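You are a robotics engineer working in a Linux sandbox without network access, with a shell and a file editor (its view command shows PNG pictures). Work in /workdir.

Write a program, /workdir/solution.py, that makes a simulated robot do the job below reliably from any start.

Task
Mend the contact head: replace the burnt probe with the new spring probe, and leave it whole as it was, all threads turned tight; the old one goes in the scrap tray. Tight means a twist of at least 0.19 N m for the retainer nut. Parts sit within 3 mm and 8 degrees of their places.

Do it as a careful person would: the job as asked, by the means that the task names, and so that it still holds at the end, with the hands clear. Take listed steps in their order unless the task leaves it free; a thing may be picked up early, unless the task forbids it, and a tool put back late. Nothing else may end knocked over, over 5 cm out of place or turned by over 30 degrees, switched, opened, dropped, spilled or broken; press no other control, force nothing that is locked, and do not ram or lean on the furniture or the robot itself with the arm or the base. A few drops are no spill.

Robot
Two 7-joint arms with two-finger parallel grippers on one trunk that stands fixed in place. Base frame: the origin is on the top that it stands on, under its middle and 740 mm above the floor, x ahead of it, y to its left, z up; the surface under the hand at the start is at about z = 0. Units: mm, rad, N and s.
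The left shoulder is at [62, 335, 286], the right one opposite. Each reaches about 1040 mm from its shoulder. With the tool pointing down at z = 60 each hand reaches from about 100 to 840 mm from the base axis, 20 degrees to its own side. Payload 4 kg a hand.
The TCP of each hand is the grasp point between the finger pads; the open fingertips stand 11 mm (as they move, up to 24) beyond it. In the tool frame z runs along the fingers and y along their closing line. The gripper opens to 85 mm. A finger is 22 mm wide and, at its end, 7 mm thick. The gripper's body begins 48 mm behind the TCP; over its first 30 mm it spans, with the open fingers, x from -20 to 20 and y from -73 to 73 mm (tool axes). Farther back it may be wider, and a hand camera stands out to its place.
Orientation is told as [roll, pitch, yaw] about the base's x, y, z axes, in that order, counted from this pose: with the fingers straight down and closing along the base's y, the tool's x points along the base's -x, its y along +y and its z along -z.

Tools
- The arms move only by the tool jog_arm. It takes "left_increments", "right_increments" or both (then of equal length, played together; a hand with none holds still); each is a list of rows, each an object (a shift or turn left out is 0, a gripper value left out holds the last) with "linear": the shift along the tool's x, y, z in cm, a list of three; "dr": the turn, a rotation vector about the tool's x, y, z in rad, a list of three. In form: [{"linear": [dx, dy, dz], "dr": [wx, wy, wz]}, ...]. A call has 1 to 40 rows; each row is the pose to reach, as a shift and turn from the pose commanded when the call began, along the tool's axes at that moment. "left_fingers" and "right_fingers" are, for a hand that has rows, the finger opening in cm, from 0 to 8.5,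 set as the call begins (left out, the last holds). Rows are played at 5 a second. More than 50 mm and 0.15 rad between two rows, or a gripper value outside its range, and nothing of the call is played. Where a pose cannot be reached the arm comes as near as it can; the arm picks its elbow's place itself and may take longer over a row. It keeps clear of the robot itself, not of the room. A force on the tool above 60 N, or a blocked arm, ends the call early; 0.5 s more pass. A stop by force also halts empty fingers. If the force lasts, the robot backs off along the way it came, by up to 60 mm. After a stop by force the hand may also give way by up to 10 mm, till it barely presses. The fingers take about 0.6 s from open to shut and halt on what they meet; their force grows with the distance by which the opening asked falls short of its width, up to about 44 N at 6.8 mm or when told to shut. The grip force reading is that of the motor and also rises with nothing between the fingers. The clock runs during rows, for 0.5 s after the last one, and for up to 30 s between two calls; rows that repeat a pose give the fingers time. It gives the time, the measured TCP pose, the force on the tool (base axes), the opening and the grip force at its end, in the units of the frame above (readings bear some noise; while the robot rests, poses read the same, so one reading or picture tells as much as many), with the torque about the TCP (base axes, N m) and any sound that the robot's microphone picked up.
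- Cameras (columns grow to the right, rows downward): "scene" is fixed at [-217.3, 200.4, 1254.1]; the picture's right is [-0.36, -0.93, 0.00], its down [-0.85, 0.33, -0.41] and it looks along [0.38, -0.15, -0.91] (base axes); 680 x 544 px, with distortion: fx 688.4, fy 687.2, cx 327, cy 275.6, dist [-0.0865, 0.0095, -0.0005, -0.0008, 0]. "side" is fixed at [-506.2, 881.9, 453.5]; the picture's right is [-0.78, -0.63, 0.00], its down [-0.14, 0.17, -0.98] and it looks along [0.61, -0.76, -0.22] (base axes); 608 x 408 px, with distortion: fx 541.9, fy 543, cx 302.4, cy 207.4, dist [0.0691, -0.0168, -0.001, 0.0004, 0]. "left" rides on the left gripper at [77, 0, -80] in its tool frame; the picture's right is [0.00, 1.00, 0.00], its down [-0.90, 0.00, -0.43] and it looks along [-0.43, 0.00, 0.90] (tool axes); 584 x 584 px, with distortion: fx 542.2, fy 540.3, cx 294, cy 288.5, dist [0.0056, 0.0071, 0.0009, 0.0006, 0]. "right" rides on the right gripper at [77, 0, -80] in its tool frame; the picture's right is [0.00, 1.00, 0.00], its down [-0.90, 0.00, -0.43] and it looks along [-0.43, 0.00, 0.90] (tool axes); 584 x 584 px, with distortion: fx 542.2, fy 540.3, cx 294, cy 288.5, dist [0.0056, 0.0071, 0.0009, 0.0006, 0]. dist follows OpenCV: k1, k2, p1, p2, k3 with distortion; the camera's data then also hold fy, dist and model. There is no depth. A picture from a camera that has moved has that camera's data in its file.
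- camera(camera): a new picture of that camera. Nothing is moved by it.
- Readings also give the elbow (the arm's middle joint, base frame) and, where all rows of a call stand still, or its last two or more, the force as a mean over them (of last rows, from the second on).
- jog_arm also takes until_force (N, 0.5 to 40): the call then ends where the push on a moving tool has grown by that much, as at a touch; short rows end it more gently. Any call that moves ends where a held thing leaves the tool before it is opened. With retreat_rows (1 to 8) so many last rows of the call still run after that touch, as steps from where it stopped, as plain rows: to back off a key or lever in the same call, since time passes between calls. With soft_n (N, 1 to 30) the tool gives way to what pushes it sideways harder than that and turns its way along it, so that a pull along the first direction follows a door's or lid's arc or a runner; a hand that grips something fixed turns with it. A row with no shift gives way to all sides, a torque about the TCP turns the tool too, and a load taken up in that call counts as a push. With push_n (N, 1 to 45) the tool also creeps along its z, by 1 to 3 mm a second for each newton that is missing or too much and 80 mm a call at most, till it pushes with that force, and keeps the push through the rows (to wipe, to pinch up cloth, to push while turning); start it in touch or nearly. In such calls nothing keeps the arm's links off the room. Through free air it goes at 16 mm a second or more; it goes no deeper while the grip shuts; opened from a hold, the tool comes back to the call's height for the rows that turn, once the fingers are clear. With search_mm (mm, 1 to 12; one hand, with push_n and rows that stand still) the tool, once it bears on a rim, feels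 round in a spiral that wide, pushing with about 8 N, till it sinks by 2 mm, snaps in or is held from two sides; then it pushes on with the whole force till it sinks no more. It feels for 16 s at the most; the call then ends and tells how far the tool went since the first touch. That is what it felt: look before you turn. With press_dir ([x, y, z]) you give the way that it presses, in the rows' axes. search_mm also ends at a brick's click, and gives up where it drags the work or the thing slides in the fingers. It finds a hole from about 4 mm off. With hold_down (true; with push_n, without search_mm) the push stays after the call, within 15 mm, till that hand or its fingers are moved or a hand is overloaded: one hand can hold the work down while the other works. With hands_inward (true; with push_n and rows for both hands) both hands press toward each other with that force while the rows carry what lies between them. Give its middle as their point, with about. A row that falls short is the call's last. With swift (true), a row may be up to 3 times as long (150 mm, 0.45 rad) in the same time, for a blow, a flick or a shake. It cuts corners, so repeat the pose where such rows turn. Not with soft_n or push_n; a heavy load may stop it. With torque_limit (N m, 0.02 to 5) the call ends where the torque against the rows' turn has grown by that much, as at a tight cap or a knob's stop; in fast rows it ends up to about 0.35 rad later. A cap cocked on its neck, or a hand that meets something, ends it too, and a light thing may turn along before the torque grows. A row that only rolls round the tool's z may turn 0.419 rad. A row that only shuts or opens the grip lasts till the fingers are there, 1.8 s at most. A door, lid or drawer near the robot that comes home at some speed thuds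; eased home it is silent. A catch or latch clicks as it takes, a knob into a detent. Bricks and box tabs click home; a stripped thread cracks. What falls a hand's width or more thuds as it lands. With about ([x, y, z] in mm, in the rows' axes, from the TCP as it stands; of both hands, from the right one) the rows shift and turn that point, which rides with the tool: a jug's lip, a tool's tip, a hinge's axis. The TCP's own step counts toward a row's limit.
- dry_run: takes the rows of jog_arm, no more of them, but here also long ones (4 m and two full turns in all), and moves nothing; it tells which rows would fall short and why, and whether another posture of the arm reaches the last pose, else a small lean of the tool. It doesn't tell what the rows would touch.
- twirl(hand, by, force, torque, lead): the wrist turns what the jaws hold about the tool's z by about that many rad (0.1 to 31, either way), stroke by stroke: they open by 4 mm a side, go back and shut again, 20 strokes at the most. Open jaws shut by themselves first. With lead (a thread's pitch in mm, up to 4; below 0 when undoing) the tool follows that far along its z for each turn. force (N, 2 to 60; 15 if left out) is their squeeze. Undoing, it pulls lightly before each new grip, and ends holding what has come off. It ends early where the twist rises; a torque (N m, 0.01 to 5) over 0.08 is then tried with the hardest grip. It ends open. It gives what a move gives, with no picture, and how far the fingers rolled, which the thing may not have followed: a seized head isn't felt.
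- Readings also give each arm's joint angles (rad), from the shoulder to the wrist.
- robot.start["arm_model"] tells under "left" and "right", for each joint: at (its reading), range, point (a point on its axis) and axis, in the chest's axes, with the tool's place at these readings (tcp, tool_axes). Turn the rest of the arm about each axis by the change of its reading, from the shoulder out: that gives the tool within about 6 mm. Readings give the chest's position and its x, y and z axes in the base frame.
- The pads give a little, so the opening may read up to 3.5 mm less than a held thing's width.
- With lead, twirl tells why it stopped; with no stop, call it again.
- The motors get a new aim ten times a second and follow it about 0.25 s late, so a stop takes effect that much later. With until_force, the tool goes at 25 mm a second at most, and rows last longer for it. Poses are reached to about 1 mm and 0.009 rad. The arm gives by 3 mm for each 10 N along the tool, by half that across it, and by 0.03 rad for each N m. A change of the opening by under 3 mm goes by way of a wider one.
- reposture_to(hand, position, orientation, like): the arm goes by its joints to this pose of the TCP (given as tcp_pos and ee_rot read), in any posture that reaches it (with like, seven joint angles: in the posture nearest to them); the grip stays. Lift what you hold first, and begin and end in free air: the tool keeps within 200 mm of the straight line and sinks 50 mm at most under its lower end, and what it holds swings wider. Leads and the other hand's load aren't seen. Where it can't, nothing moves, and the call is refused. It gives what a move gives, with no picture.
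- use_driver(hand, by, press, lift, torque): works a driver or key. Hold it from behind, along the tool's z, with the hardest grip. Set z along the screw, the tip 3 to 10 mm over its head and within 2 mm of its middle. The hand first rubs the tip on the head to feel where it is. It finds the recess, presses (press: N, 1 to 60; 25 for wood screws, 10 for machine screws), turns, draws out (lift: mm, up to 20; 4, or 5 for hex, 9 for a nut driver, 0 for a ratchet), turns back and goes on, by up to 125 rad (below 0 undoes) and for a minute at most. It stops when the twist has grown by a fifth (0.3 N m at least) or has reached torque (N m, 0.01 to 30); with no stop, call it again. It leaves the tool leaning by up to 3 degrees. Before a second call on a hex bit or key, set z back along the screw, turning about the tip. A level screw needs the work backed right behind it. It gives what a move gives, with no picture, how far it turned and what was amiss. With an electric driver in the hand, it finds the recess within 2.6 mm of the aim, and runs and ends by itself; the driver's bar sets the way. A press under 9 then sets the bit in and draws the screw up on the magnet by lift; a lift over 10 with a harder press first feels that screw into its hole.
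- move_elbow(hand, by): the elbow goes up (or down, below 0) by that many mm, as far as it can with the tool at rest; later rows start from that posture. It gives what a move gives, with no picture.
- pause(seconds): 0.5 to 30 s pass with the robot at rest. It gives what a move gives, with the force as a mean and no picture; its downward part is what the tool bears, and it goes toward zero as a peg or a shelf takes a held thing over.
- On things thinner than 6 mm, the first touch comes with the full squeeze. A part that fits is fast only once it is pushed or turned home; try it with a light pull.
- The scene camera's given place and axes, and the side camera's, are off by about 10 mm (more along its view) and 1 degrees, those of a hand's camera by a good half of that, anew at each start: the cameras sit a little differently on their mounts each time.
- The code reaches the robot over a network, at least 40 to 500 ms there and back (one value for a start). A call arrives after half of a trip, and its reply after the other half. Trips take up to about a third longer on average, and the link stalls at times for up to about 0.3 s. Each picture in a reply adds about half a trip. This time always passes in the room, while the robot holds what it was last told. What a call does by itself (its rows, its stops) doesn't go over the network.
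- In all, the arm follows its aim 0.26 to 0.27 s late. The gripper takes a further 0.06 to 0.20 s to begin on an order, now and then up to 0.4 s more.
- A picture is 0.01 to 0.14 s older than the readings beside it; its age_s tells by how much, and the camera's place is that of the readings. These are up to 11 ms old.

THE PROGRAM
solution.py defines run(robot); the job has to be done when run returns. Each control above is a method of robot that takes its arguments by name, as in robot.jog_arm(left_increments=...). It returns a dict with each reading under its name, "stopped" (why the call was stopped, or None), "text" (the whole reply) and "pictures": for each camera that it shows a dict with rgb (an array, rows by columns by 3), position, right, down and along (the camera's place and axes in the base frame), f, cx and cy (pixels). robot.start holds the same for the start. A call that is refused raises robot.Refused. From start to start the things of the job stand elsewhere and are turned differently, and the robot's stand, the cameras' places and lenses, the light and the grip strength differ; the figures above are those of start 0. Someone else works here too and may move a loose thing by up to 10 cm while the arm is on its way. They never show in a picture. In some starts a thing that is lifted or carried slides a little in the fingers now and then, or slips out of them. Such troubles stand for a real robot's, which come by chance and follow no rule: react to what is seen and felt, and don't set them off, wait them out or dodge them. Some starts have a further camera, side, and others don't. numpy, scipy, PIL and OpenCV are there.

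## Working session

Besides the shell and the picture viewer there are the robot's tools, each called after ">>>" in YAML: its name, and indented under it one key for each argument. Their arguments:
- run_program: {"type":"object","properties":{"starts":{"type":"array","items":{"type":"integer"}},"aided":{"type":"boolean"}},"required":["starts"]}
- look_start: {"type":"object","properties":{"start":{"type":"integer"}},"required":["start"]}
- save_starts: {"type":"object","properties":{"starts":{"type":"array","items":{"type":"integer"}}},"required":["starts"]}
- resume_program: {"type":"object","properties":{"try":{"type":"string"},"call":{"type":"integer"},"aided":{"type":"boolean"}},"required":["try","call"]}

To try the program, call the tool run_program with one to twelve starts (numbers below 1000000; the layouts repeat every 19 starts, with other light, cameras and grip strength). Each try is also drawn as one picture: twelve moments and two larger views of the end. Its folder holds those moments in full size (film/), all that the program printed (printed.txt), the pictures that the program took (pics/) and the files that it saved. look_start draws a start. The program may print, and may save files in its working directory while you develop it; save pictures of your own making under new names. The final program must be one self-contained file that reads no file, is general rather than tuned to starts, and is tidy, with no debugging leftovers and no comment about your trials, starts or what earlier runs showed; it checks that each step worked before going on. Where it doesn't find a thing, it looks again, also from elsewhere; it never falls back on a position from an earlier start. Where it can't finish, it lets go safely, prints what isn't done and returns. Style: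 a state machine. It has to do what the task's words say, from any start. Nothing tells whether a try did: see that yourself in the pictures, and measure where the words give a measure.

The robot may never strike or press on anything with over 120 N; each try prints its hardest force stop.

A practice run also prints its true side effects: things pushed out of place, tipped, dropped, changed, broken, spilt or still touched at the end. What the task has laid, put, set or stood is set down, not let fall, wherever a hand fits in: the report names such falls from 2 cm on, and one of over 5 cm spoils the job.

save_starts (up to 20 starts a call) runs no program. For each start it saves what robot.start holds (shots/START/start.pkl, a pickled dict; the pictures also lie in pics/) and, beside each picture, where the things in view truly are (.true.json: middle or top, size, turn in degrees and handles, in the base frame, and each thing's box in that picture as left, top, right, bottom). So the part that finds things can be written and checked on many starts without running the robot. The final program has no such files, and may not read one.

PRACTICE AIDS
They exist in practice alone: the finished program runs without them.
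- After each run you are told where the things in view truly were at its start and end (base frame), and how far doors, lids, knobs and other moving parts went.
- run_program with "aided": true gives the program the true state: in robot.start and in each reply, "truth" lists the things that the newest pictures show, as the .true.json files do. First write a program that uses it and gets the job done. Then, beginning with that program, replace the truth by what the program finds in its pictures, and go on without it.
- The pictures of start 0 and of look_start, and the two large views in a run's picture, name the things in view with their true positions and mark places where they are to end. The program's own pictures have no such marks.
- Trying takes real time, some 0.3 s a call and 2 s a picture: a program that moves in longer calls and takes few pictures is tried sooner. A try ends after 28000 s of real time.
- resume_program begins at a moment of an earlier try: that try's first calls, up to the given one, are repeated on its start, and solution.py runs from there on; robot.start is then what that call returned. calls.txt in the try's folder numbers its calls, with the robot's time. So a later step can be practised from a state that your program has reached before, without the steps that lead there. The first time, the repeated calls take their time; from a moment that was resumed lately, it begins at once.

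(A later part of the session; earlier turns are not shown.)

```bash
cd /workdir; ls; ls src dev runs; wc -l src/*; cat src/a_base.py src/b_parts.py
```

```text
dev
pics
runs
shots
solution.py
src
start0
v
dev:
a1.py
a2.py
a3.py
data.py
e1.py
e2.py
e3.py
e4.py
e5.py
e6.py
e7.py
geo.py
lib.py
mont.py
xlib.py

runs:
002_start9
003_start9
004_start9
005_start9
006_start9
007_start7
008_start9
009_start13
009_start5
009_start9
010_start19
010_start20
010_start21
010_start22
010_start24
010_start25
010_start27
010_start30
010_start31
010_start33
010_start34
010_start35

src:
a_base.py
b_parts.py
c_view.py
d_fit.py
e_arm.py
f_space.py
   74 src/a_base.py
   73 src/b_parts.py
   99 src/c_view.py
  191 src/d_fit.py
  188 src/e_arm.py
   69 src/f_space.py
  694 total
"""Mend the contact head: swap its burnt probe for the new one and close it again.

Units are mm, rad and N. A pose is a 4 x 4 matrix in the base frame, whose
z = 0 is the bench top. A part's own frame has its origin in the middle of its
underside, x along its length and z up. A stance is a tool pose with a level
closing line, given as (x, y, z, heading, tilt): the heading is the side on
which the hand camera stands, and the tilt swings the fingers toward that side.
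"""
import itertools

import cv2
import numpy as np
from scipy.optimize import least_squares, minimize
from scipy.spatial.transform import Rotation


class Trouble(Exception):
    """A step did not work."""


# ---------------------------------------------------------------- geometry

def frame(x=0.0, y=0.0, z=0.0, yaw=0.0, pitch=0.0, roll=0.0):
    """The pose at (x, y, z), turned about z, then its own y, then its own x."""
    pose = np.eye(4)
    pose[:3, :3] = Rotation.from_euler('ZYX', [yaw, pitch, roll]).as_matrix()
    pose[:3, 3] = x, y, z
    return pose


def moved(pose, points):
    return np.asarray(points, float) @ pose[:3, :3].T + pose[:3, 3]


def inverse(pose):
    return np.linalg.inv(pose)


def wrap(angle, period=2 * np.pi):
    return (angle + period / 2) % period - period / 2


def yaw_of(pose):
    return np.arctan2(pose[1, 0], pose[0, 0])


def length(vectors):
    return np.linalg.norm(vectors, axis=-1)


def tool_poses(stances):
    """The tool's pose for each stance."""
    stances = np.asarray(stances, float)
    ch, sh = np.cos(stances[..., 3]), np.sin(stances[..., 3])
    ct, st = np.cos(stances[..., 4]), np.sin(stances[..., 4])
    poses = np.zeros(stances.shape[:-1] + (4, 4))
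    poses[..., :3, 0] = np.stack([ch * ct, sh * ct, st], -1)
    poses[..., :2, 1] = np.stack([sh, -ch], -1)
    poses[..., :3, 2] = np.stack([ch * st, sh * st, -ct], -1)
    poses[..., :3, 3] = stances[..., :3]
    poses[..., 3, 3] = 1
    return poses


def stance_of(pose):
    """The stance nearest to a tool pose."""
    return np.r_[pose[:3, 3], np.arctan2(pose[0, 1], -pose[1, 1]),
                 np.arctan2(pose[2, 0], -pose[2, 2])]


def raised(stances, by):
    return np.asarray(stances, float) + np.array([0, 0, by, 0, 0])


# ---------------------------------------------------------------- the things of the job

def prism(outline, bottom, top):
    return np.array([[x, y, z] for z in (bottom, top) for x, y in outline], float)


def slab(long, wide, bottom, top, chamfer=0.0):
    a, b = long / 2, wide / 2
    corner = [(a, b - chamfer), (a - chamfer, b)] if chamfer else [(a, b)]
    return prism([(x * i, y * j) for x, y in corner for i in (1, -1) for j in (1, -1)], bottom, top)


def drum(radius, bottom, top, x=0.0, y=0.0):
    angles = np.linspace(0, 2 * np.pi, 24, endpoint=False)
    return prism(np.c_[x + radius * np.cos(angles), y + radius * np.sin(angles)], bottom, top)


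class Shape:
    """A thing as a few convex pieces, with the colour that tells it from the bench."""

    def __init__(self, name, colour, pieces):
        self.name, self.colour, self.pieces = name, colour, pieces
        self.bounds = [(piece.min(0), piece.max(0)) for piece in pieces]
        self.corners = np.concatenate(pieces)
        self.size = np.ptp(self.corners, axis=0)

    def solids(self, pose):
        return [(pose @ frame(*(low + high) / 2), (high - low) / 2, 0.0) for low, high in self.bounds]


class Part(Shape):
    """A shape that is handled: how wide it is, and how far over its underside the fingers end."""

    def __init__(self, name, colour, pieces, tips, opening, round_):
        super().__init__(name, colour, pieces)
        self.tips, self.opening, self.round = tips, opening, round_
        self.width = self.size[1]


class Leaflet(Shape):
    """A sheet that leans back from its front edge, the local x axis, onto a leg."""

    LEAN = 0.47

    def __init__(self):
        self.sheet = frame(roll=-self.LEAN)
        super().__init__('leaflet', 'paper', [moved(self.sheet, slab(420, 1, 0, 297))])

    def solids(self, pose):
        return [(pose @ self.sheet @ frame(0, 1, 148), np.array([210, 2, 149]), 0.0),
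                (pose @ frame(0, 140, 80), np.array([210, 55, 80]), 0.0),
                (pose @ frame(0, 105, 10), np.array([210, 90, 10]), 0.0)]


PROBE_PIECES = [drum(6, 0, 30), np.r_[drum(2.5, 30, 43), drum(1, 46, 46)]]
GUARD = Part('guard', 'haze', [slab(146, 40, 0, 62, 3)], tips=38.0, opening=62, round_=False)
NUT = Part('nut', 'grey', [drum(12.2, 0, 23)], tips=9.3, opening=46, round_=True)
RETAINER = Part('retainer', 'green', [slab(130, 24, 0, 10, 4)], tips=1.8, opening=46, round_=False)
OLD = Part('burnt probe', 'dark', PROBE_PIECES, tips=17.5, opening=30, round_=True)
NEW = Part('new probe', 'brass', PROBE_PIECES, tips=17.5, opening=36, round_=True)
TRAY = Shape('scrap tray', 'orange', [slab(130, 100, 0, 30, 6)])
BLOCK = Shape('spares block', 'paper', [slab(60, 44, 0, 16)])
HEAD = Shape('contact head', 'thing', [slab(208, 72, 0, 10, 6), slab(150, 48, 10, 40, 3),
                                       slab(136, 32, 40, 46, 3), slab(16, 92, 14, 30), slab(116, 12, 46, 80)])
LEAFLET = Leaflet()

SEATS = {GUARD: 40.0, NUT: 72.0, RETAINER: 62.0, OLD: 32.0, NEW: 32.0}   # heights on the head
SOCKETS = (-52.0, -26.0, 26.0, 52.0)                                     # along the head
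BOLTS = [(x, y) for x in (-93.0, 93.0) for y in (-24.0, 24.0)]
BOLT_RADIUS = 5.1
TRAY_FLOOR = 4.0
```

```bash
cd /workdir; cat src/c_view.py src/d_fit.py
```

```text
# ---------------------------------------------------------------- pictures

def ramp(values, zero, one):
    return np.clip((values - zero) / (one - zero), 0, 1)


def camera_pose(picture):
    pose = np.eye(4)
    pose[:3, :3] = Rotation.from_matrix(np.transpose([picture[key] for key in ('right', 'down', 'along')])).as_matrix()
    pose[:3, 3] = picture['position']
    return pose


def sample(image, pixels):
    """The image's values at these (column, row) places; zero outside it."""
    flat = np.nan_to_num(pixels.reshape(-1, 2), nan=-9).astype(np.float32)
    padded = np.pad(flat, ((0, -len(flat) % 512), (0, 0))).reshape(-1, 512, 2)
    return cv2.remap(image, padded, None, cv2.INTER_LINEAR).ravel()[:len(flat)].reshape(pixels.shape[:-1])


def finger_pieces(opening):
    """The parts of the gripper that its own camera sees, in the tool frame."""
    side, tip = opening / 2, finger_tip(opening)
    right = [prism([(x, y) for x in (-11.5, 11.5) for y in (side, side + 8)], tip - 40, tip + 1),
             np.r_[prism([(x, side + y) for x in (-12, 12) for y in (8, 13)], tip - 40, tip - 8),
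                   prism([(x, side + y) for x in (-14, 14) for y in (3, 22)], tip - 50, tip - 32)],
             np.r_[prism([(x, side + y) for x in (-20, 20) for y in (3, 26)], tip - 60, tip - 38),
                   prism([(x, y) for x in (-20, 20) for y in (20, 78)], -70, tip - 70)]]
    return right + [piece * [1, -1, 1] for piece in right]


class View:
    """A picture with its camera, and its colours as measured against the blue bench mat."""

    def __init__(self, picture, arm=None):
        self.arm = arm
        self.given = camera_pose(picture)
        self.tool, self.opening = (arm.pose.copy(), arm.width) if arm else (None, None)
        self.focal = np.array([picture['f'], picture.get('fy', picture['f'])])
        self.centre = np.array([picture['cx'], picture['cy']])
        self.distortion = picture.get('dist', [0] * 5)
        logs = np.log(cv2.GaussianBlur(picture['rgb'].astype(np.float32), (0, 0), 0.7) + 6)
        red, green, blue = np.moveaxis(logs, -1, 0)
        warm, verdant, light = (red - blue) / 2, green - (red + blue) / 2, logs.mean(-1)
        mat = warm < min(-0.085, np.percentile(warm, 10) + 0.05)
        if mat.mean() < 0.01:
            mat = warm <= np.percentile(warm, 1)
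        self.warm, self.verdant, self.light = (
            (image - np.median(image[mat])).astype(np.float16) for image in (warm, verdant, light))

    @property
    def camera(self):
        return self.tool @ self.arm.mount if self.arm else self.given

    def colour(self, name):
        """How well each pixel matches a colour, from 0 to 1."""
        warm, verdant, light = (image.astype(np.float32) for image in (self.warm, self.verdant, self.light))
        neutral = ramp(np.abs(verdant), 0.09, 0.05) * ramp(warm, 0.4, 0.3)
        return {'bench': lambda: ramp(np.hypot(warm, verdant), 0.1, 0.04),
                'thing': lambda: ramp(warm, 0.01, 0.17),
                'haze': lambda: ramp(warm, 0.01, 0.07) * neutral,
                'grey': lambda: ramp(warm, 0.02, 0.14) * neutral * ramp(light, -1.1, -0.8),
                'paper': lambda: ramp(warm, 0.03, 0.18) * neutral * ramp(light, -0.6, -0.3),
                'green': lambda: ramp(verdant, 0.02, 0.14) * ramp(warm, 0.5, 0.38),
                'brass': lambda: ramp(verdant, 0.02, 0.12) * ramp(warm, 0.08, 0.25),
                'orange': lambda: ramp(warm, 0.15, 0.55) * ramp(verdant, 0.12, 0.05),
                'dark': lambda: ramp(light, 0.2, -1.2)}[name]()

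    def pixels(self, points):
        """Where points given in the camera's frame appear; nan far outside the picture."""
        flat = points[..., :2] / np.maximum(points[..., 2:], 1)
        x, y, square = flat[..., 0], flat[..., 1], (flat ** 2).sum(-1)
        k1, k2, p1, p2, k3 = self.distortion
        near = np.minimum(square, 0.8)
        gain = 1 + near * (k1 + near * (k2 + near * k3))
        shift = np.stack([2 * p1 * x * y + p2 * (square + 2 * x * x), p1 * (square + 2 * y * y) + 2 * p2 * x * y], -1)
        return (flat * gain[..., None] + shift * (square < 0.8)[..., None]) * self.focal + self.centre

    def project(self, points):
        return self.pixels(moved(inverse(self.camera), points))

    def cover(self, pieces, margin=0):
        """A mask of what convex pieces, given in the base frame, cover in the picture."""
        mask = np.zeros(self.warm.shape, np.uint8)
        for piece in pieces:
            points = moved(inverse(self.camera), piece)
            ahead = points[:, 2] > 20
            cuts = [a + (b - a) * (a[2] - 20) / (a[2] - b[2]) for a in points[ahead] for b in points[~ahead]]
            if ahead.any():
                corners = np.round(self.pixels(np.array([*points[ahead], *cuts]))).astype(np.int32)
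                cv2.fillConvexPoly(mask, cv2.convexHull(corners), 1)
        return cv2.dilate(mask, np.ones((2 * margin + 1, 2 * margin + 1), np.uint8))

    def open_to_view(self, hiding=(), margin=3):
        """1 where neither the camera's own fingers nor the hiding pieces show."""
        fingers = [moved(self.tool, piece) for piece in finger_pieces(self.opening)] if self.arm else []
        return (1 - self.cover([*fingers, *hiding], margin)).astype(np.float32)


# ---------------------------------------------------------------- finding things in pictures

def inner_points(pieces):
    """Points well inside convex pieces."""
    points = []
    for piece in pieces:
        middle = piece.mean(0)
        corners = piece[::max(1, len(piece) // 12)]
        points += [middle + (corners - middle) * share for share in (0.35, 0.75)]
    return np.concatenate(points)


def outer_points(pieces, margin):
    """Points on the bench that ring the footprint of convex pieces."""
    footprint = np.concatenate(pieces)[:, :2]
    angles = np.linspace(0, 2 * np.pi, 16, endpoint=False)
    grown = (footprint[:, None] + margin * np.c_[np.cos(angles), np.sin(angles)]).reshape(-1, 2)
    ring = cv2.convexHull(grown.astype(np.float32))[:, 0]
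    ring = np.r_[ring, ring[:1]]
    way = np.r_[0, np.cumsum(length(np.diff(ring, axis=0)))]
    marks = np.linspace(0, way[-1], 24, endpoint=False)
    return np.c_[np.interp(marks, way, ring[:, 0]), np.interp(marks, way, ring[:, 1]), np.zeros(24)]


def search(views, marks, centre, radius, step, yaws, hiding=()):
    """Slide and turn a pattern over the bench; gives its best pose and score.

    Each mark is (points, colour, weight). A mark adds its weight times the mean
    match at those of its points that are seen, less where few of them are.
    """
    border = int(max(length(points[:, :2]).max() for points, _, _ in marks) / step) + 2
    count = 2 * int(radius / step) + 1
    ticks = (np.arange(count + 2 * border) - border - count // 2) * step
    grid = np.stack(np.meshgrid(centre[0] + ticks, centre[1] + ticks, indexing='ij'), -1)
    masks = [view.open_to_view(hiding) for view in views]
    colours = {name: [view.colour(name) * mask for view, mask in zip(views, masks)]
               for name in {colour for _, colour, _ in marks}}
    layers = {}

    def layer(colour, height):
        if (colour, height) not in layers:
            points = np.concatenate([grid, np.full(grid.shape[:2] + (1,), height)], -1)
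            places = [view.project(points) for view in views]
            seen = sum(sample(mask, place) for mask, place in zip(masks, places))
            match = sum(sample(image, place) for image, place in zip(colours[colour], places))
            layers[colour, height] = np.stack([match / np.maximum(seen, 1), np.minimum(seen, 1)])
        return layers[colour, height]

    best = -np.inf, None
    for yaw in yaws:
        score = 0
        for points, colour, weight in marks:
            cells = np.round(moved(frame(yaw=yaw), points) / step).astype(int)
            match, seen = sum(layer(colour, k * step)[:, border + i:, border + j:][:, :count, :count]
                              for i, j, k in cells) / len(cells)
            score = score + weight * match / np.maximum(seen, 0.6)
        i, j = np.unravel_index(score.argmax(), score.shape)
        if score[i, j] > best[0]:
            best = score[i, j], frame(*grid[border + i, border + j], yaw=yaw)
    return best[1], best[0]


def outline(view, pieces, to_camera):
    """Points on the outline of convex pieces: in their own frame, in the picture, and the outward normals."""
    flats = [view.pixels(moved(to_camera, piece)).astype(np.float32) for piece in pieces]
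    orders = [cv2.convexHull(flat, returnPoints=False)[:, 0] for flat in flats]
    points, normals = [], []
    for index, (piece, flat, order) in enumerate(zip(pieces, flats, orders)):
        following = np.roll(order, -1)
        edges = flat[following] - flat[order]
        way = np.r_[0, np.cumsum(length(edges))]
        count = int(np.clip(way[-1] / 4, 16, 160))
        marks = (np.arange(count) + 0.5) * way[-1] / count
        edge = np.searchsorted(way, marks) - 1
        share = ((marks - way[edge]) / length(edges)[edge])[:, None]
        normal = edges[edge, ::-1] * [1, -1] / length(edges)[edge, None]
        places = flat[order[edge]] + share * edges[edge]
        others = [flats[k][orders[k]] for k in range(len(pieces)) if k != index]
        bare = [all(cv2.pointPolygonTest(hull, tuple(map(float, place)), True) < -1 for hull in others)
                for place in places]
        points.append((piece[order[edge]] * (1 - share) + piece[following[edge]] * share)[bare])
        normals.append(normal[bare])
    points = np.concatenate(points)
    return points, view.pixels(moved(to_camera, points)), np.concatenate(normals)


def edges(image, mask, places, normals, reach):
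    """How far out along its normal each place has a falling edge, whether it has one, whether it is in view."""
    offsets = np.arange(-reach - 2.5, reach + 2.6, 0.5)
    profiles = sample(image, places[:, None] + offsets[:, None] * normals[:, None])
    sums = np.cumsum(np.pad(profiles, ((0, 0), (1, 0))), axis=1)
    fall = (sums[:, 5:-6] - sums[:, :-11] - sums[:, 11:] + sums[:, 6:-5]) / 5
    offsets = offsets[5:-5]
    peak = np.clip((fall * (1 - 0.4 * np.abs(offsets) / reach)).argmax(1), 1, len(offsets) - 2)
    before, top, after = (fall[np.arange(len(fall)), peak + k] for k in (-1, 0, 1))
    offset = offsets[peak] + 0.5 * np.clip((after - before) / np.maximum(2 * (2 * top - before - after), 1e-6), -1, 1)
    shown = [sample(mask, places + normals * shift[:, None]) > 0.99 for shift in (0 * offset, offset - 3, offset + 3)]
    return offset, (top > 0.15) & np.all(shown, axis=0), shown[0]


def align(targets, to_camera, spread, reaches):
    """Fit outlines to colour edges; gives the parameters and the share of the outline that fits.

    Each target is (view, pieces, colour image, mask). to_camera(parameters, view)
    is the pose of the pieces in the camera's frame. The parameters start at zero
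    and are expected within their spread.
    """
    spread = np.asarray(spread, float)
    parameters, share = np.zeros(len(spread)), 0.0
    views = list({id(target[0]): target[0] for target in targets}.values())
    for reach in reaches:
        matches, expected = [], 0
        for view, pieces, image, mask in targets:
            points, places, normals = outline(view, pieces, to_camera(parameters, view))
            offset, found, shown = edges(image, mask, places, normals, reach)
            matches.append((view, points[found], (places + normals * offset[:, None])[found], normals[found]))
            expected += shown.sum()
        if sum(len(match[1]) for match in matches) < 12:
            return parameters, 0.0

        def misfit(values):
            poses = {id(view): to_camera(values, view) for view in views}
            return np.concatenate([((view.pixels(moved(poses[id(view)], points)) - places) * normals).sum(1)
                                   for view, points, places, normals in matches] + [values / spread])

        solution = least_squares(misfit, parameters, x_scale=spread, loss='soft_l1', f_scale=max(0.5, reach / 8),
                                 max_nfev=15)
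        parameters = solution.x
        share = (np.abs(solution.fun[:-len(spread)]) < 2).sum() / max(expected, 1)
    return parameters, share


def refine(shape, pose, views, hiding=(), spread=(10, 10, 0.2), reaches=(12, 6, 3)):
    """Shift and turn a shape that rests on a level surface till it fits the pictures."""
    def placed(values):
        return frame(*pose[:2, 3] + values[:2], yaw=values[2]) @ frame(*-pose[:2, 3]) @ pose

    targets = [(view, shape.pieces, view.colour(shape.colour), view.open_to_view(hiding)) for view in views]
    values, share = align(targets, lambda values, view: inverse(view.camera) @ placed(values), spread, reaches)
    return placed(values), share


def head_marks():
    top = [(x, y, 72) for x in (-58, -40, -20, 20, 40, 58) for y in (-6, 6)]
    rim = [(x, y, 10) for x in (-98, -60, -25, 25, 60, 98) for y in (-30, 30)] + [(-98, 0, 10), (98, 0, 10)]
    ring = outer_points(HEAD.pieces[:1], 16)
    return [(np.array(top, float), 'green', 0.45), (np.array(rim, float), 'thing', 0.2),
            (ring, 'bench', 0.35), (ring, 'paper', -0.35)]


def leaflet_marks():
    face = moved(LEAFLET.sheet, [(x, 0, z) for x in np.linspace(-195, 195, 7) for z in (14, 70, 160, 270)])
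    foot = moved(LEAFLET.sheet, [(x, 0, 14) for x in np.linspace(-198, 198, 15)])
    ahead = np.array([(x, -14, 0) for x in np.linspace(-198, 198, 15)] + [(x, 10, 0) for x in (-226, 226)] * 2, float)
    return [(face, 'thing', 0.3), (face, 'bench', -0.6), (foot, 'paper', 0.4), (foot, 'bench', -0.4),
            (ahead, 'bench', 0.3), (ahead, 'paper', -0.4)]


def plain_marks(shape, rest=np.eye(4)):
    pieces = [moved(rest, piece) for piece in shape.pieces]
    return [(inner_points(pieces), shape.colour, 1.0), (outer_points(pieces, 9), shape.colour, -1.0)]


def calibrate(arm, head, views):
    """Fit the hand camera's mount and the head's place to views of the head from several sides.

    The head's whole outline gives a first fit, its bolts and its plate's edge the fine one.
    """
    mount, retainer = arm.mount, moved(frame(z=SEATS[RETAINER]), RETAINER.pieces[0])
    spread = [10, 10, 15, 0.02, 0.02, 0.02, 10, 10, 0.03]

    def poses(values):
        return mount @ frame(*values[:6]), head @ frame(values[6], values[7], yaw=values[8])

    def to_camera(values, view):
        new_mount, new_head = poses(values)
        return inverse(view.tool @ new_mount) @ new_head

    targets = [(view, HEAD.pieces[:2] + [retainer], view.colour('thing'), view.open_to_view(margin=12))
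               for view in views]
    mount, head = poses(align(targets, to_camera, spread, (40, 30, 20, 10, 5))[0])
    arm.mount, targets = mount, []
    for view in views:
        mask = view.open_to_view([moved(head, piece) for piece in HEAD.pieces[1:] + [retainer]], 4)
        targets += [(view, HEAD.pieces[:1], view.colour('thing'), mask)]
        targets += [(view, [drum(BOLT_RADIUS, 10, 10, x, y)], view.colour('dark'), mask) for x, y in BOLTS]
    values, share = align(targets, to_camera, spread, (5, 3, 2))
    arm.mount, head = poses(values)
    return head, share
```

```bash
cd /workdir; cat src/e_arm.py src/f_space.py
```

```text
# ---------------------------------------------------------------- arms

READING_AXES = np.diag([-1.0, 1.0, -1.0])   # the tool's axes where its turn reads zero
WIDE_OPEN = 85.0


class Arm:
    """One arm: its readings, its reach and its moves."""

    def __init__(self, robot, side):
        self.robot, self.side = robot, side
        start, model = robot.start, robot.start['arm_model'][side]
        chest = np.eye(4)
        chest[:3, :3] = np.transpose(start['chest axes'])
        chest[:3, 3] = start['chest position']
        self.model_joints = np.array(model['at'])
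        self.limits = np.array(model['range']).T
        self.points = moved(chest, model['point'])
        self.axes = np.array(model['axis']) @ chest[:3, :3].T
        self.axes /= length(self.axes)[:, None]
        self.model_tool = np.eye(4)
        self.model_tool[:3, :3] = np.transpose(model['tool_axes'])
        self.model_tool[:3, 3] = model['tcp']
        self.model_tool = chest @ self.model_tool
        self.shoulder = np.r_[self.points[0, :2], self.points[1, 2]]
        self.upper, self.fore, self.hand = length(np.diff(
            [*self.points[[1, 3, 5]], self.model_tool[:3, 3]], axis=0))
        self.roll_sense = np.sign(self.axes[6] @ self.model_tool[:3, 2])
        self.read(start)
        self.aim = self.pose.copy()
        self.opening = self.width
        self.home = raised(self.stance, max(0.0, 380 - self.stance[2]))
        self.mount = inverse(self.pose) @ camera_pose(start['pictures'][side])
        self.calibrated = False
        self.parked = False

    def read(self, reply):
        side = self.side
        self.pose = np.eye(4)
        self.pose[:3, :3] = Rotation.from_euler('xyz', reply[side + '_ee_rot']).as_matrix() @ READING_AXES
        self.pose[:3, 3] = reply[side + '_tcp_pos']
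        self.stance = stance_of(self.pose)
        self.width = reply[side + '_width']
        self.force = np.array(reply.get(side + '_mean force', reply[side + '_force']))
        self.moment = np.array(reply[side + '_moment'])
        self.joints = np.array(reply[side + '_joint angles'])
        self.elbow = np.array(reply[side + '_elbow'])

    def call(self, control, **arguments):
        reply = getattr(self.robot, control)(**arguments)
        self.read(reply)
        return reply

    def look(self):
        picture = self.robot.camera(camera=self.side)['pictures'][self.side]
        return View(picture, self)

    # Reach

    def links(self, stances):
        """Elbow and wrist for each stance with the elbow up, and whether the arm gets there."""
        poses = tool_poses(stances)
        along = poses[..., :3, 2]
        wrist = poses[..., :3, 3] - self.hand * along
        span = wrist - self.shoulder
        reach, radius = length(span), np.maximum(length(span[..., :2]), 1)
        cosine = (self.upper ** 2 + reach ** 2 - self.fore ** 2) / (2 * self.upper * reach)
        rise = np.arctan2(span[..., 2], radius) + np.arccos(np.clip(cosine, -1, 1))
        elbow = self.shoulder + self.upper * np.concatenate(
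            [span[..., :2] * (np.cos(rise) / radius)[..., None], np.sin(rise)[..., None]], -1)
        forearm = np.einsum('...i,...ij->...j', wrist - elbow, poses[..., :3, :3]) / self.fore
        bend = np.arccos(np.clip(forearm[..., 2], -1, 1))
        roll = np.arctan2(forearm[..., 1], forearm[..., 0])
        slack = np.minimum.reduce([(reach - 256) / 100, (722 - reach) / 100, (radius - 180) / 100,
                                   (length(poses[..., :2, 3] - self.shoulder[:2]) - 150) / 100,
                                   1.92 - bend, bend - 0.3, 2.5 - np.abs(roll)])
        return elbow, wrist, slack

    def azimuth(self, points):
        points = np.asarray(points)
        return np.arctan2(points[..., 1] - self.shoulder[1], points[..., 0] - self.shoulder[0])

    def chain(self, joints):
        """The tool's pose, the elbow and the wrist at these joint angles."""
        poses = [np.eye(4)]
        for point, axis, turn in zip(self.points, self.axes, joints - self.model_joints):
            step = np.eye(4)
            step[:3, :3] = Rotation.from_rotvec(axis * turn).as_matrix()
            step[:3, 3] = point - step[:3, :3] @ point
            poses.append(poses[-1] @ step)
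        return poses[7] @ self.model_tool, moved(poses[3], self.points[3]), moved(poses[5], self.points[5])

    def posture(self, stance):
        """Joint angles that reach a stance with the elbow up."""
        goal, azimuth = tool_poses(stance), self.azimuth(stance)

        def misfit(joints):
            error = inverse(goal) @ self.chain(joints)[0]
            return np.r_[error[:3, 3], 300 * Rotation.from_matrix(error[:3, :3]).as_rotvec(), 30 * joints[2]]

        guess = [azimuth * self.axes[0, 2], 0.3, 0, 1.6, 0, 1.3, -self.roll_sense * wrap(stance[3] - azimuth)]
        return least_squares(misfit, np.clip(guess, *(0.95 * self.limits)), bounds=self.limits).x

    def route(self, goal, height, arc):
        """Stances that lead across at this height, from over the aim to over the goal."""
        start = stance_of(self.aim)
        rolled = -self.roll_sense * self.joints[6]
        twists = rolled + wrap(start[3] - self.azimuth(start) - rolled), wrap(goal[3] - self.azimuth(goal))
        count = int(max(length(goal[:2] - start[:2]) / 20, abs(twists[1] - twists[0]) / 0.1)) + 3
        path = np.linspace(start, goal, count)
        path[:, 2] = height
        if arc:
            radii = np.linspace(*length(path[[0, -1], :2] - self.shoulder[:2]), count)
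            angles = np.linspace(*self.azimuth(path[[0, -1]]), count)
            path[:, :2] = self.shoulder[:2] + radii[:, None] * np.c_[np.cos(angles), np.sin(angles)]
        path[:, 3] = self.azimuth(path) + np.linspace(*twists, count)
        return path

    # Moves

    def rows(self, poses):
        steps = inverse(self.aim) @ np.asarray(poses)
        return [{'linear': (step[:3, 3] / 10).tolist(),
                 'dr': Rotation.from_matrix(step[:3, :3]).as_rotvec().tolist()} for step in steps]

    def play(self, poses, opening=None, **options):
        """Play tool poses as rows; gives the reply of the last call."""
        for first in range(0, len(poses), 40):
            batch = poses[first:first + 40]
            if opening is not None:
                self.opening = opening
                options[self.side + '_fingers'] = opening / 10
            reply = self.call('jog_arm', **{self.side + '_increments': self.rows(batch)}, **options)
            self.aim = np.array(self.pose if reply['stopped'] else batch[-1])
            if reply['stopped']:
                break
        return reply

    def follow(self, legs, step=40.0, **options):
        """Go along lists of stances in rows of about this length, pausing at the end of each."""
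        poses = []
        for leg in legs:
            leg = np.array(leg, float)
            leg[:, 3] = np.unwrap(leg[:, 3])
            change = np.diff(leg, axis=0)
            effort = np.r_[0, np.cumsum(np.maximum(length(change[:, :3]) / step, length(change[:, 3:]) / 0.13))]
            if effort[-1] > 1e-3 or leg is legs[-1]:
                marks = np.linspace(0, effort[-1], int(effort[-1]) + 2)
                rows = np.transpose([np.interp(marks, effort, column) for column in leg.T])
                poses += [*tool_poses(rows[1:]), tool_poses(leg[-1])]
        return self.play(poses or [tool_poses(legs[-1][-1])], **options)

    def line(self, goal, step=40.0, **options):
        return self.follow([[stance_of(self.aim), goal]], step, **options)

    def fingers(self, opening):
        return self.play([self.aim], opening)

    def reposture(self, pose, joints):
        turn = Rotation.from_matrix(pose[:3, :3] @ READING_AXES).as_euler('xyz')
        reply = self.call('reposture_to', hand=self.side, position=pose[:3, 3].tolist(),
                          orientation=turn.tolist(), like=np.asarray(joints).tolist())
        self.aim = np.array(self.pose if reply['stopped'] else pose)
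        if reply['stopped']:
            raise Trouble(f'the {self.side} arm was stopped: {reply["stopped"]}')

    def rise(self):
        """Go straight up to the height at which the arm started its work."""
        start = stance_of(self.aim)
        self.line(raised(start, max(0.0, self.home[2] - start[2])))

    def park(self):
        """Hold the hand high over the way from the shoulder to where it stood."""
        if not self.parked:
            self.rise()
            joints = np.array([self.azimuth(self.home) * self.axes[0, 2], 0, 0, 0.4, 0, 1.9, self.joints[6]])
            self.reposture(self.chain(joints)[0], joints)
            self.parked = True

    def ready(self):
        """Bring the hand over its starting place with the elbow up and the wrist in mid range."""
        if not self.parked:
            self.rise()
        stance = np.r_[self.home[:3], self.azimuth(self.home), 0]
        self.reposture(tool_poses(stance), self.posture(stance))
        self.parked = False


# ---------------------------------------------------------------- clearance

def rod(start, end, radius):
    """A solid is (pose, half sizes, rounding): this one is a capsule."""
    start, end = np.asarray(start, float), np.asarray(end, float)
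    way = end - start
    pose = frame(*(start + end) / 2, np.arctan2(way[1], way[0]), np.arctan2(-way[2], length(way[:2])))
    return pose, np.array([length(way) / 2, 0, 0]), radius


TRUNK = [rod((0, 0, 0), (0, 0, 40), 54), (frame(-25, 0, 85), np.array([100, 30, 18]), 0.0),
         rod((0, 0, 100), (-190, 0, 800), 24), (frame(-100, 0, 950), np.array([90, 140, 90]), 0.0)]


def gaps(points, solids):
    """The distance from each point to the nearest solid."""
    nearest = np.full(np.shape(points)[:-1], np.inf)
    for pose, half, rounding in solids:
        excess = np.abs((points - pose[:3, 3]) @ pose[:3, :3]) - half
        nearest = np.minimum(nearest, length(np.maximum(excess, 0)) + np.minimum(excess.max(-1), 0) - rounding)
    return nearest


def finger_tip(opening):
    """How far the fingertips stand beyond the TCP."""
    return np.interp(opening, [12, 25, 40, 60, 85], [24.2, 23.9, 22.6, 19.0, 11.0])


def hand_balls(opening):
    """Balls (x, y, z, radius) that cover the hand, in the tool frame."""
    side, tip = opening / 2, finger_tip(opening)
    half = [(6, side + 3.5, tip - 5, 5), (-6, side + 3.5, tip - 5, 5), (5, side + 5, tip - 15, 7),
            (-5, side + 5, tip - 15, 7), (0, side + 9, tip - 28, 13), (0, side + 14, tip - 45, 19),
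            (0, side / 2 + 32, -45, 21), (0, side / 4 + 46, -68, 21), (0, 18, -62, 21), (60, 26, -154, 28)]
    middle = [(0, 0, -105, 42), (0, 0, -150, 48), (0, 0, -205, 50), (0, 0, -260, 50), (0, 0, -310, 55),
              (83, 0, -103, 28), (50, 0, -105, 22), (-42, 0, -107, 26)]
    return np.array(half + [(x, -y, z, r) for x, y, z, r in half] + middle, float)


def load_balls(part, grip):
    """Balls that cover a part held at this pose in the tool frame."""
    radius = min(part.size[1:]) / 2
    spots = [np.linspace(low + radius, high - radius, int((high - low) / radius / 1.5) + 1)
             if high - low > 2 * radius else [(low + high) / 2]
             for low, high in zip(part.corners.min(0), part.corners.max(0))]
    centres = moved(grip, list(itertools.product(*spots)))
    return np.c_[centres, np.full(len(centres), radius)]


def clearance(arm, stances, balls, solids):
    """The least gap of hand and forearm at each stance; far below zero out of reach."""
    stances = np.asarray(stances, float)
    poses = tool_poses(stances)
    centres = np.einsum('...ij,bj->...bi', poses[..., :3, :3], balls[:, :3]) + poses[..., None, :3, 3]
    elbow, wrist, slack = arm.links(stances)
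    forearm = np.stack([wrist + (elbow - wrist) * share for share in (0.25, 0.5, 0.75, 1.0)], -2)
    gap = np.minimum((gaps(centres, solids) - balls[:, 3]).min(-1), (gaps(forearm, solids) - 52).min(-1))
    return np.where(slack > 0, gap, 1000 * slack - 500)


def arm_solids(arm, moving):
    """What an arm puts in the way: its column, and when it stands by also its links."""
    solids = [rod(arm.shoulder * [1, 1, 0], arm.shoulder, 54)]
    if not moving:
        _, elbow, wrist = arm.chain(arm.joints)
        solids += [rod(arm.shoulder, elbow, 56), rod(elbow, wrist, 52), rod(wrist, arm.pose[:3, 3], 80)]
    return solids
```

```bash
cd /workdir; cat /tmp/x2.py; cat dev/lib.py dev/data.py dev/mont.py
```

```text
import pickle, time
np.set_printoptions(precision=2, suppress=True, linewidth=200)
class View:
    def __init__(s,picture,arm=None): s.picture=picture
def tpose(t):
    return frame(t['centre'][0],t['centre'][1],t['foot_top_z'][0],np.radians(t['yaw']))
class J:
    def __init__(s,robot):
        s.robot=robot; s.n=0; s.log=open('log.txt','w')
        s.arms=[Arm(robot,'left'),Arm(robot,'right')]; s.idle,s.arm=s.arms
        s.where={}; s.note(robot.start['truth'])
    def p(s,*a): print(*a,file=s.log,flush=True)
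    def note(s,truth):
        s.truth=truth
        for t in truth:
            if 'foot_top_z' not in t: continue
            if t['name']=='probe retainer': s.where[HEAD]=tpose(t)@frame(z=-62); s.where[GUARD]=tpose(t)@frame(z=-22)
            if t['name']=='leaflet': s.where[LEAFLET]=tpose(t)@frame(y=-96.5)
            if t['name']=='scrap tray': s.where[TRAY]=tpose(t)
            if t['name']=='spares block': s.where[BLOCK]=tpose(t)
            if t['name']=='spring probe' and t['foot_top_z'][0]<5: s.where[NEW]=tpose(t)
    def solids(s,skip=()):
        out=TRUNK+arm_solids(s.arm,True)+arm_solids(s.idle,False)
        for k,v in s.where.items():
            if k not in skip: out=out+k.solids(v)
        return out
    def pic(s,tag):
        r=s.robot.camera(camera=s.arm.side); s.note(r['truth'])
        pickle.dump(dict(picture=r['pictures'][s.arm.side],rgb=r['pictures'][s.arm.side]['rgb'],tool=s.arm.pose,width=s.arm.width,side=s.arm.side,truth=r['truth'],tag=tag,where={k.name:v for k,v in s.where.items()}),open('x%03d_%s.pkl'%(s.n,tag),'wb')); s.n+=1
    def travel(s,goal,opening=None,skip=()):
        arm=s.arm; start=stance_of(arm.aim); balls=hand_balls(arm.opening if opening is None else opening); solids=s.solids(skip)
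        low=max(start[2],goal[2])
        for height in np.arange(low,max(low,400)+1,20):
            for arc in (False,True):
                path=arm.route(goal,height,arc)
                if clearance(arm,path,balls,solids).min()>12:
                    r=arm.follow([[start,path[0]],path,[path[-1],np.r_[goal[:3],path[-1,3:]]]],opening=opening)
                    s.p('travel',goal,'h',height,arc,'t',r['time'],'err',arm.stance-goal,'q',arm.joints,r['stopped'],[l for l in r['text'].split('\n') if ':' not in l[:24]])
                    return True
        s.p('NO PATH',goal); return False
    def viewpoint(s,target,distance,heading,tilt):
        st=np.array([0,0,0,heading,tilt],float); cam=tool_poses(st)@s.arm.mount
        st[:3]=target-cam[:3,2]*distance-cam[:3,3]; return st
def run(robot):
    s=J(robot); arm=s.arm
    s.idle.park(); arm.ready()
    s.note(robot.camera(camera='scene')['truth'])
    head=s.where[HEAD]
    for u in (0,-220,220):
        tgt=moved(head,[u,0,0]); az=arm.azimuth(tgt)
        c=np.array([s.viewpoint(tgt,430,az+d,0.44) for d in (0,.5,-.5,1,-1,1.5,-1.5,2,-2)]+[s.viewpoint(tgt,440,az+d,t) for t in (0.2,0,0.7) for d in (0,.5,-.5,1,-1)])
        g=clearance(arm,c,hand_balls(85),s.solids()); s.p('survey',u,g)
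        if (g>15).any() and s.travel(c[np.argmax(g>15)]): s.pic('survey')
    y=yaw_of(head); az=arm.azimuth(head[:3,3])
    hs=sorted([wrap(y+k*np.pi/4-az) for k in range(8)])
    for i,d in enumerate(hs):
        opts=[(0.44,290,10),(0,215,30),(0.2,290,10)] if i%2 else [(0,215,30),(0.44,290,10),(-0.3,240,30)]
        c=np.array([s.viewpoint(moved(head,[0,0,z]),dist,az+d,t) for t,dist,z in opts])
        g=clearance(arm,c,hand_balls(85),s.solids()); s.p('cal',round(d,2),g)
        if (g>15).any() and s.travel(c[np.argmax(g>15)]): s.pic('cal')
    for k in (NEW,BLOCK):
      for z in (150,110):
        if k not in s.where: continue
        p=s.where[k][:3,3]; az=arm.azimuth(p)
        c=np.array([[p[0],p[1],z,az+d+(z==110),0] for d in (0,.5,-.5,1,-1,1.5,-1.5,2,-2)])
        g=clearance(arm,c,hand_balls(36),s.solids()); s.p(k.name,g)
        if (g>12).any() and s.travel(c[np.argmax(g>12)],36): s.pic(k.name[:3])
    s.note(robot.camera(camera='scene')['truth'])
    s.p(s.where.get(NEW))
import sys; sys.path.insert(0,'/workdir/dev')
from data import *
import os
_src=''.join(open('/workdir/src/'+f).read() for f in sorted(os.listdir('/workdir/src')) if f[1]=='_' and f.endswith('.py'))
open('/tmp/_sol.py','w').write(_src)
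exec(compile(_src,'/tmp/_sol.py','exec'))
import mont
NOMINAL=np.eye(4); NOMINAL[:3,:3]=Cn; NOMINAL[:3,3]=cn
class FakeArm:
    def __init__(s): s.mount=NOMINAL.copy()
def mkview(x,arm):
    arm.pose=x['tool']; arm.width=x['width']; v=View(x['picture'],arm); v.rgb=x['picture']['rgb']; v.x=x; return v
def draw(v,items,im=None):
    im=v.rgb[:,:,::-1].copy() if im is None else im
    for pieces,pose in items:
        for p in pieces:
            f=v.project(moved(pose,p)).astype(np.float32); h=cv2.convexHull(f)
            cv2.polylines(im,[np.round(h*16).astype(np.int32)],True,(0,0,255),1,cv2.LINE_AA,4)
    return im
import sys, glob, pickle, json, numpy as np, cv2
from scipy.spatial.transform import Rotation as Rot
np.set_printoptions(precision=2,suppress=True,linewidth=180)
Cn=Rot.from_matrix(np.array([[0,1,0],[-0.9026,0,-0.4305],[-0.4305,0,0.9026]]).T).as_matrix(); cn=np.array([77,0,-80.])
def cam(p):
    return np.array(p['position'],float), Rot.from_matrix(np.array([p['right'],p['down'],p['along']]).T).as_matrix()
def load010():
    out={}
    for d in sorted(glob.glob('/workdir/runs/010_start*')):
        xs=[pickle.load(open(f,'rb')) for f in sorted(glob.glob(d+'/x*.pkl'))]
        ds=[];Es=[]
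        for x in xs:
            c,C=cam(x['picture']); R=x['tool'][:3,:3]
            ds.append(c-x['tool'][:3,3]-R@cn); Es.append(Rot.from_matrix(C@(R@Cn).T).as_rotvec())
        dd=np.median(ds,0); E=Rot.from_rotvec(np.median(Es,0)).as_matrix()
        for x in xs:
            c,C=cam(x['picture']); T=np.eye(4); T[:3,:3]=E.T@C@Cn.T; T[:3,3]=c-dd-T[:3,:3]@cn; x['tool']=T; x['off']=(dd,np.median(Es,0))
        out[int(d.split('start')[1])]=xs
    return out
def shot(i):
    s=pickle.load(open(f'/workdir/shots/{i}/start.pkl','rb')); T={}
    for f in glob.glob(f'/workdir/shots/{i}/pics/*.true.json'):
        t=json.load(open(f)); t=t['things'] if isinstance(t,dict) else t
        for x in t:
            if 'centre' in x and (x['name']!='spring probe' or x['centre'][2]<30): T[x['name']]=x
    return s,T
import sys, pickle, cv2, numpy as np, os
def load(f):
    if f.endswith('.pkl'): return pickle.load(open(f,'rb'))['rgb'][:,:,::-1].copy()
    return cv2.imread(f)
def mont(files,out,cols=3,scale=1.0,crop=None):
    ims=[]
    for f in files:
        im=load(f) if isinstance(f,str) else f
        if crop: im=im[crop[1]:crop[3],crop[0]:crop[2]]
        im=cv2.resize(im,None,fx=scale,fy=scale,interpolation=cv2.INTER_CUBIC if scale>1 else cv2.INTER_AREA)
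        if isinstance(f,str): cv2.putText(im,'/'.join(f.split('/')[-3:]).replace('runs/','').replace('pics/',''),(5,15),0,0.45,(0,0,255),1)
        ims.append(im)
    H=max(i.shape[0] for i in ims); W=max(i.shape[1] for i in ims)
    cols=min(cols,len(ims))
    rows=(len(ims)+cols-1)//cols
    M=np.zeros((rows*H,cols*W,3),np.uint8)
    for k,im in enumerate(ims): M[k//cols*H:k//cols*H+im.shape[0],k%cols*W:k%cols*W+im.shape[1]]=im
    cv2.imwrite(out,M)
if __name__=='__main__':
    import argparse
    a=argparse.ArgumentParser(); a.add_argument('files',nargs='+'); a.add_argument('-o',default='/workdir/v/m.png'); a.add_argument('-c',type=int,default=3); a.add_argument('-s',type=float,default=1); a.add_argument('--crop',type=int,nargs=4)
    a=a.parse_args(); mont(a.files,a.o,a.c,a.s,a.crop)
```

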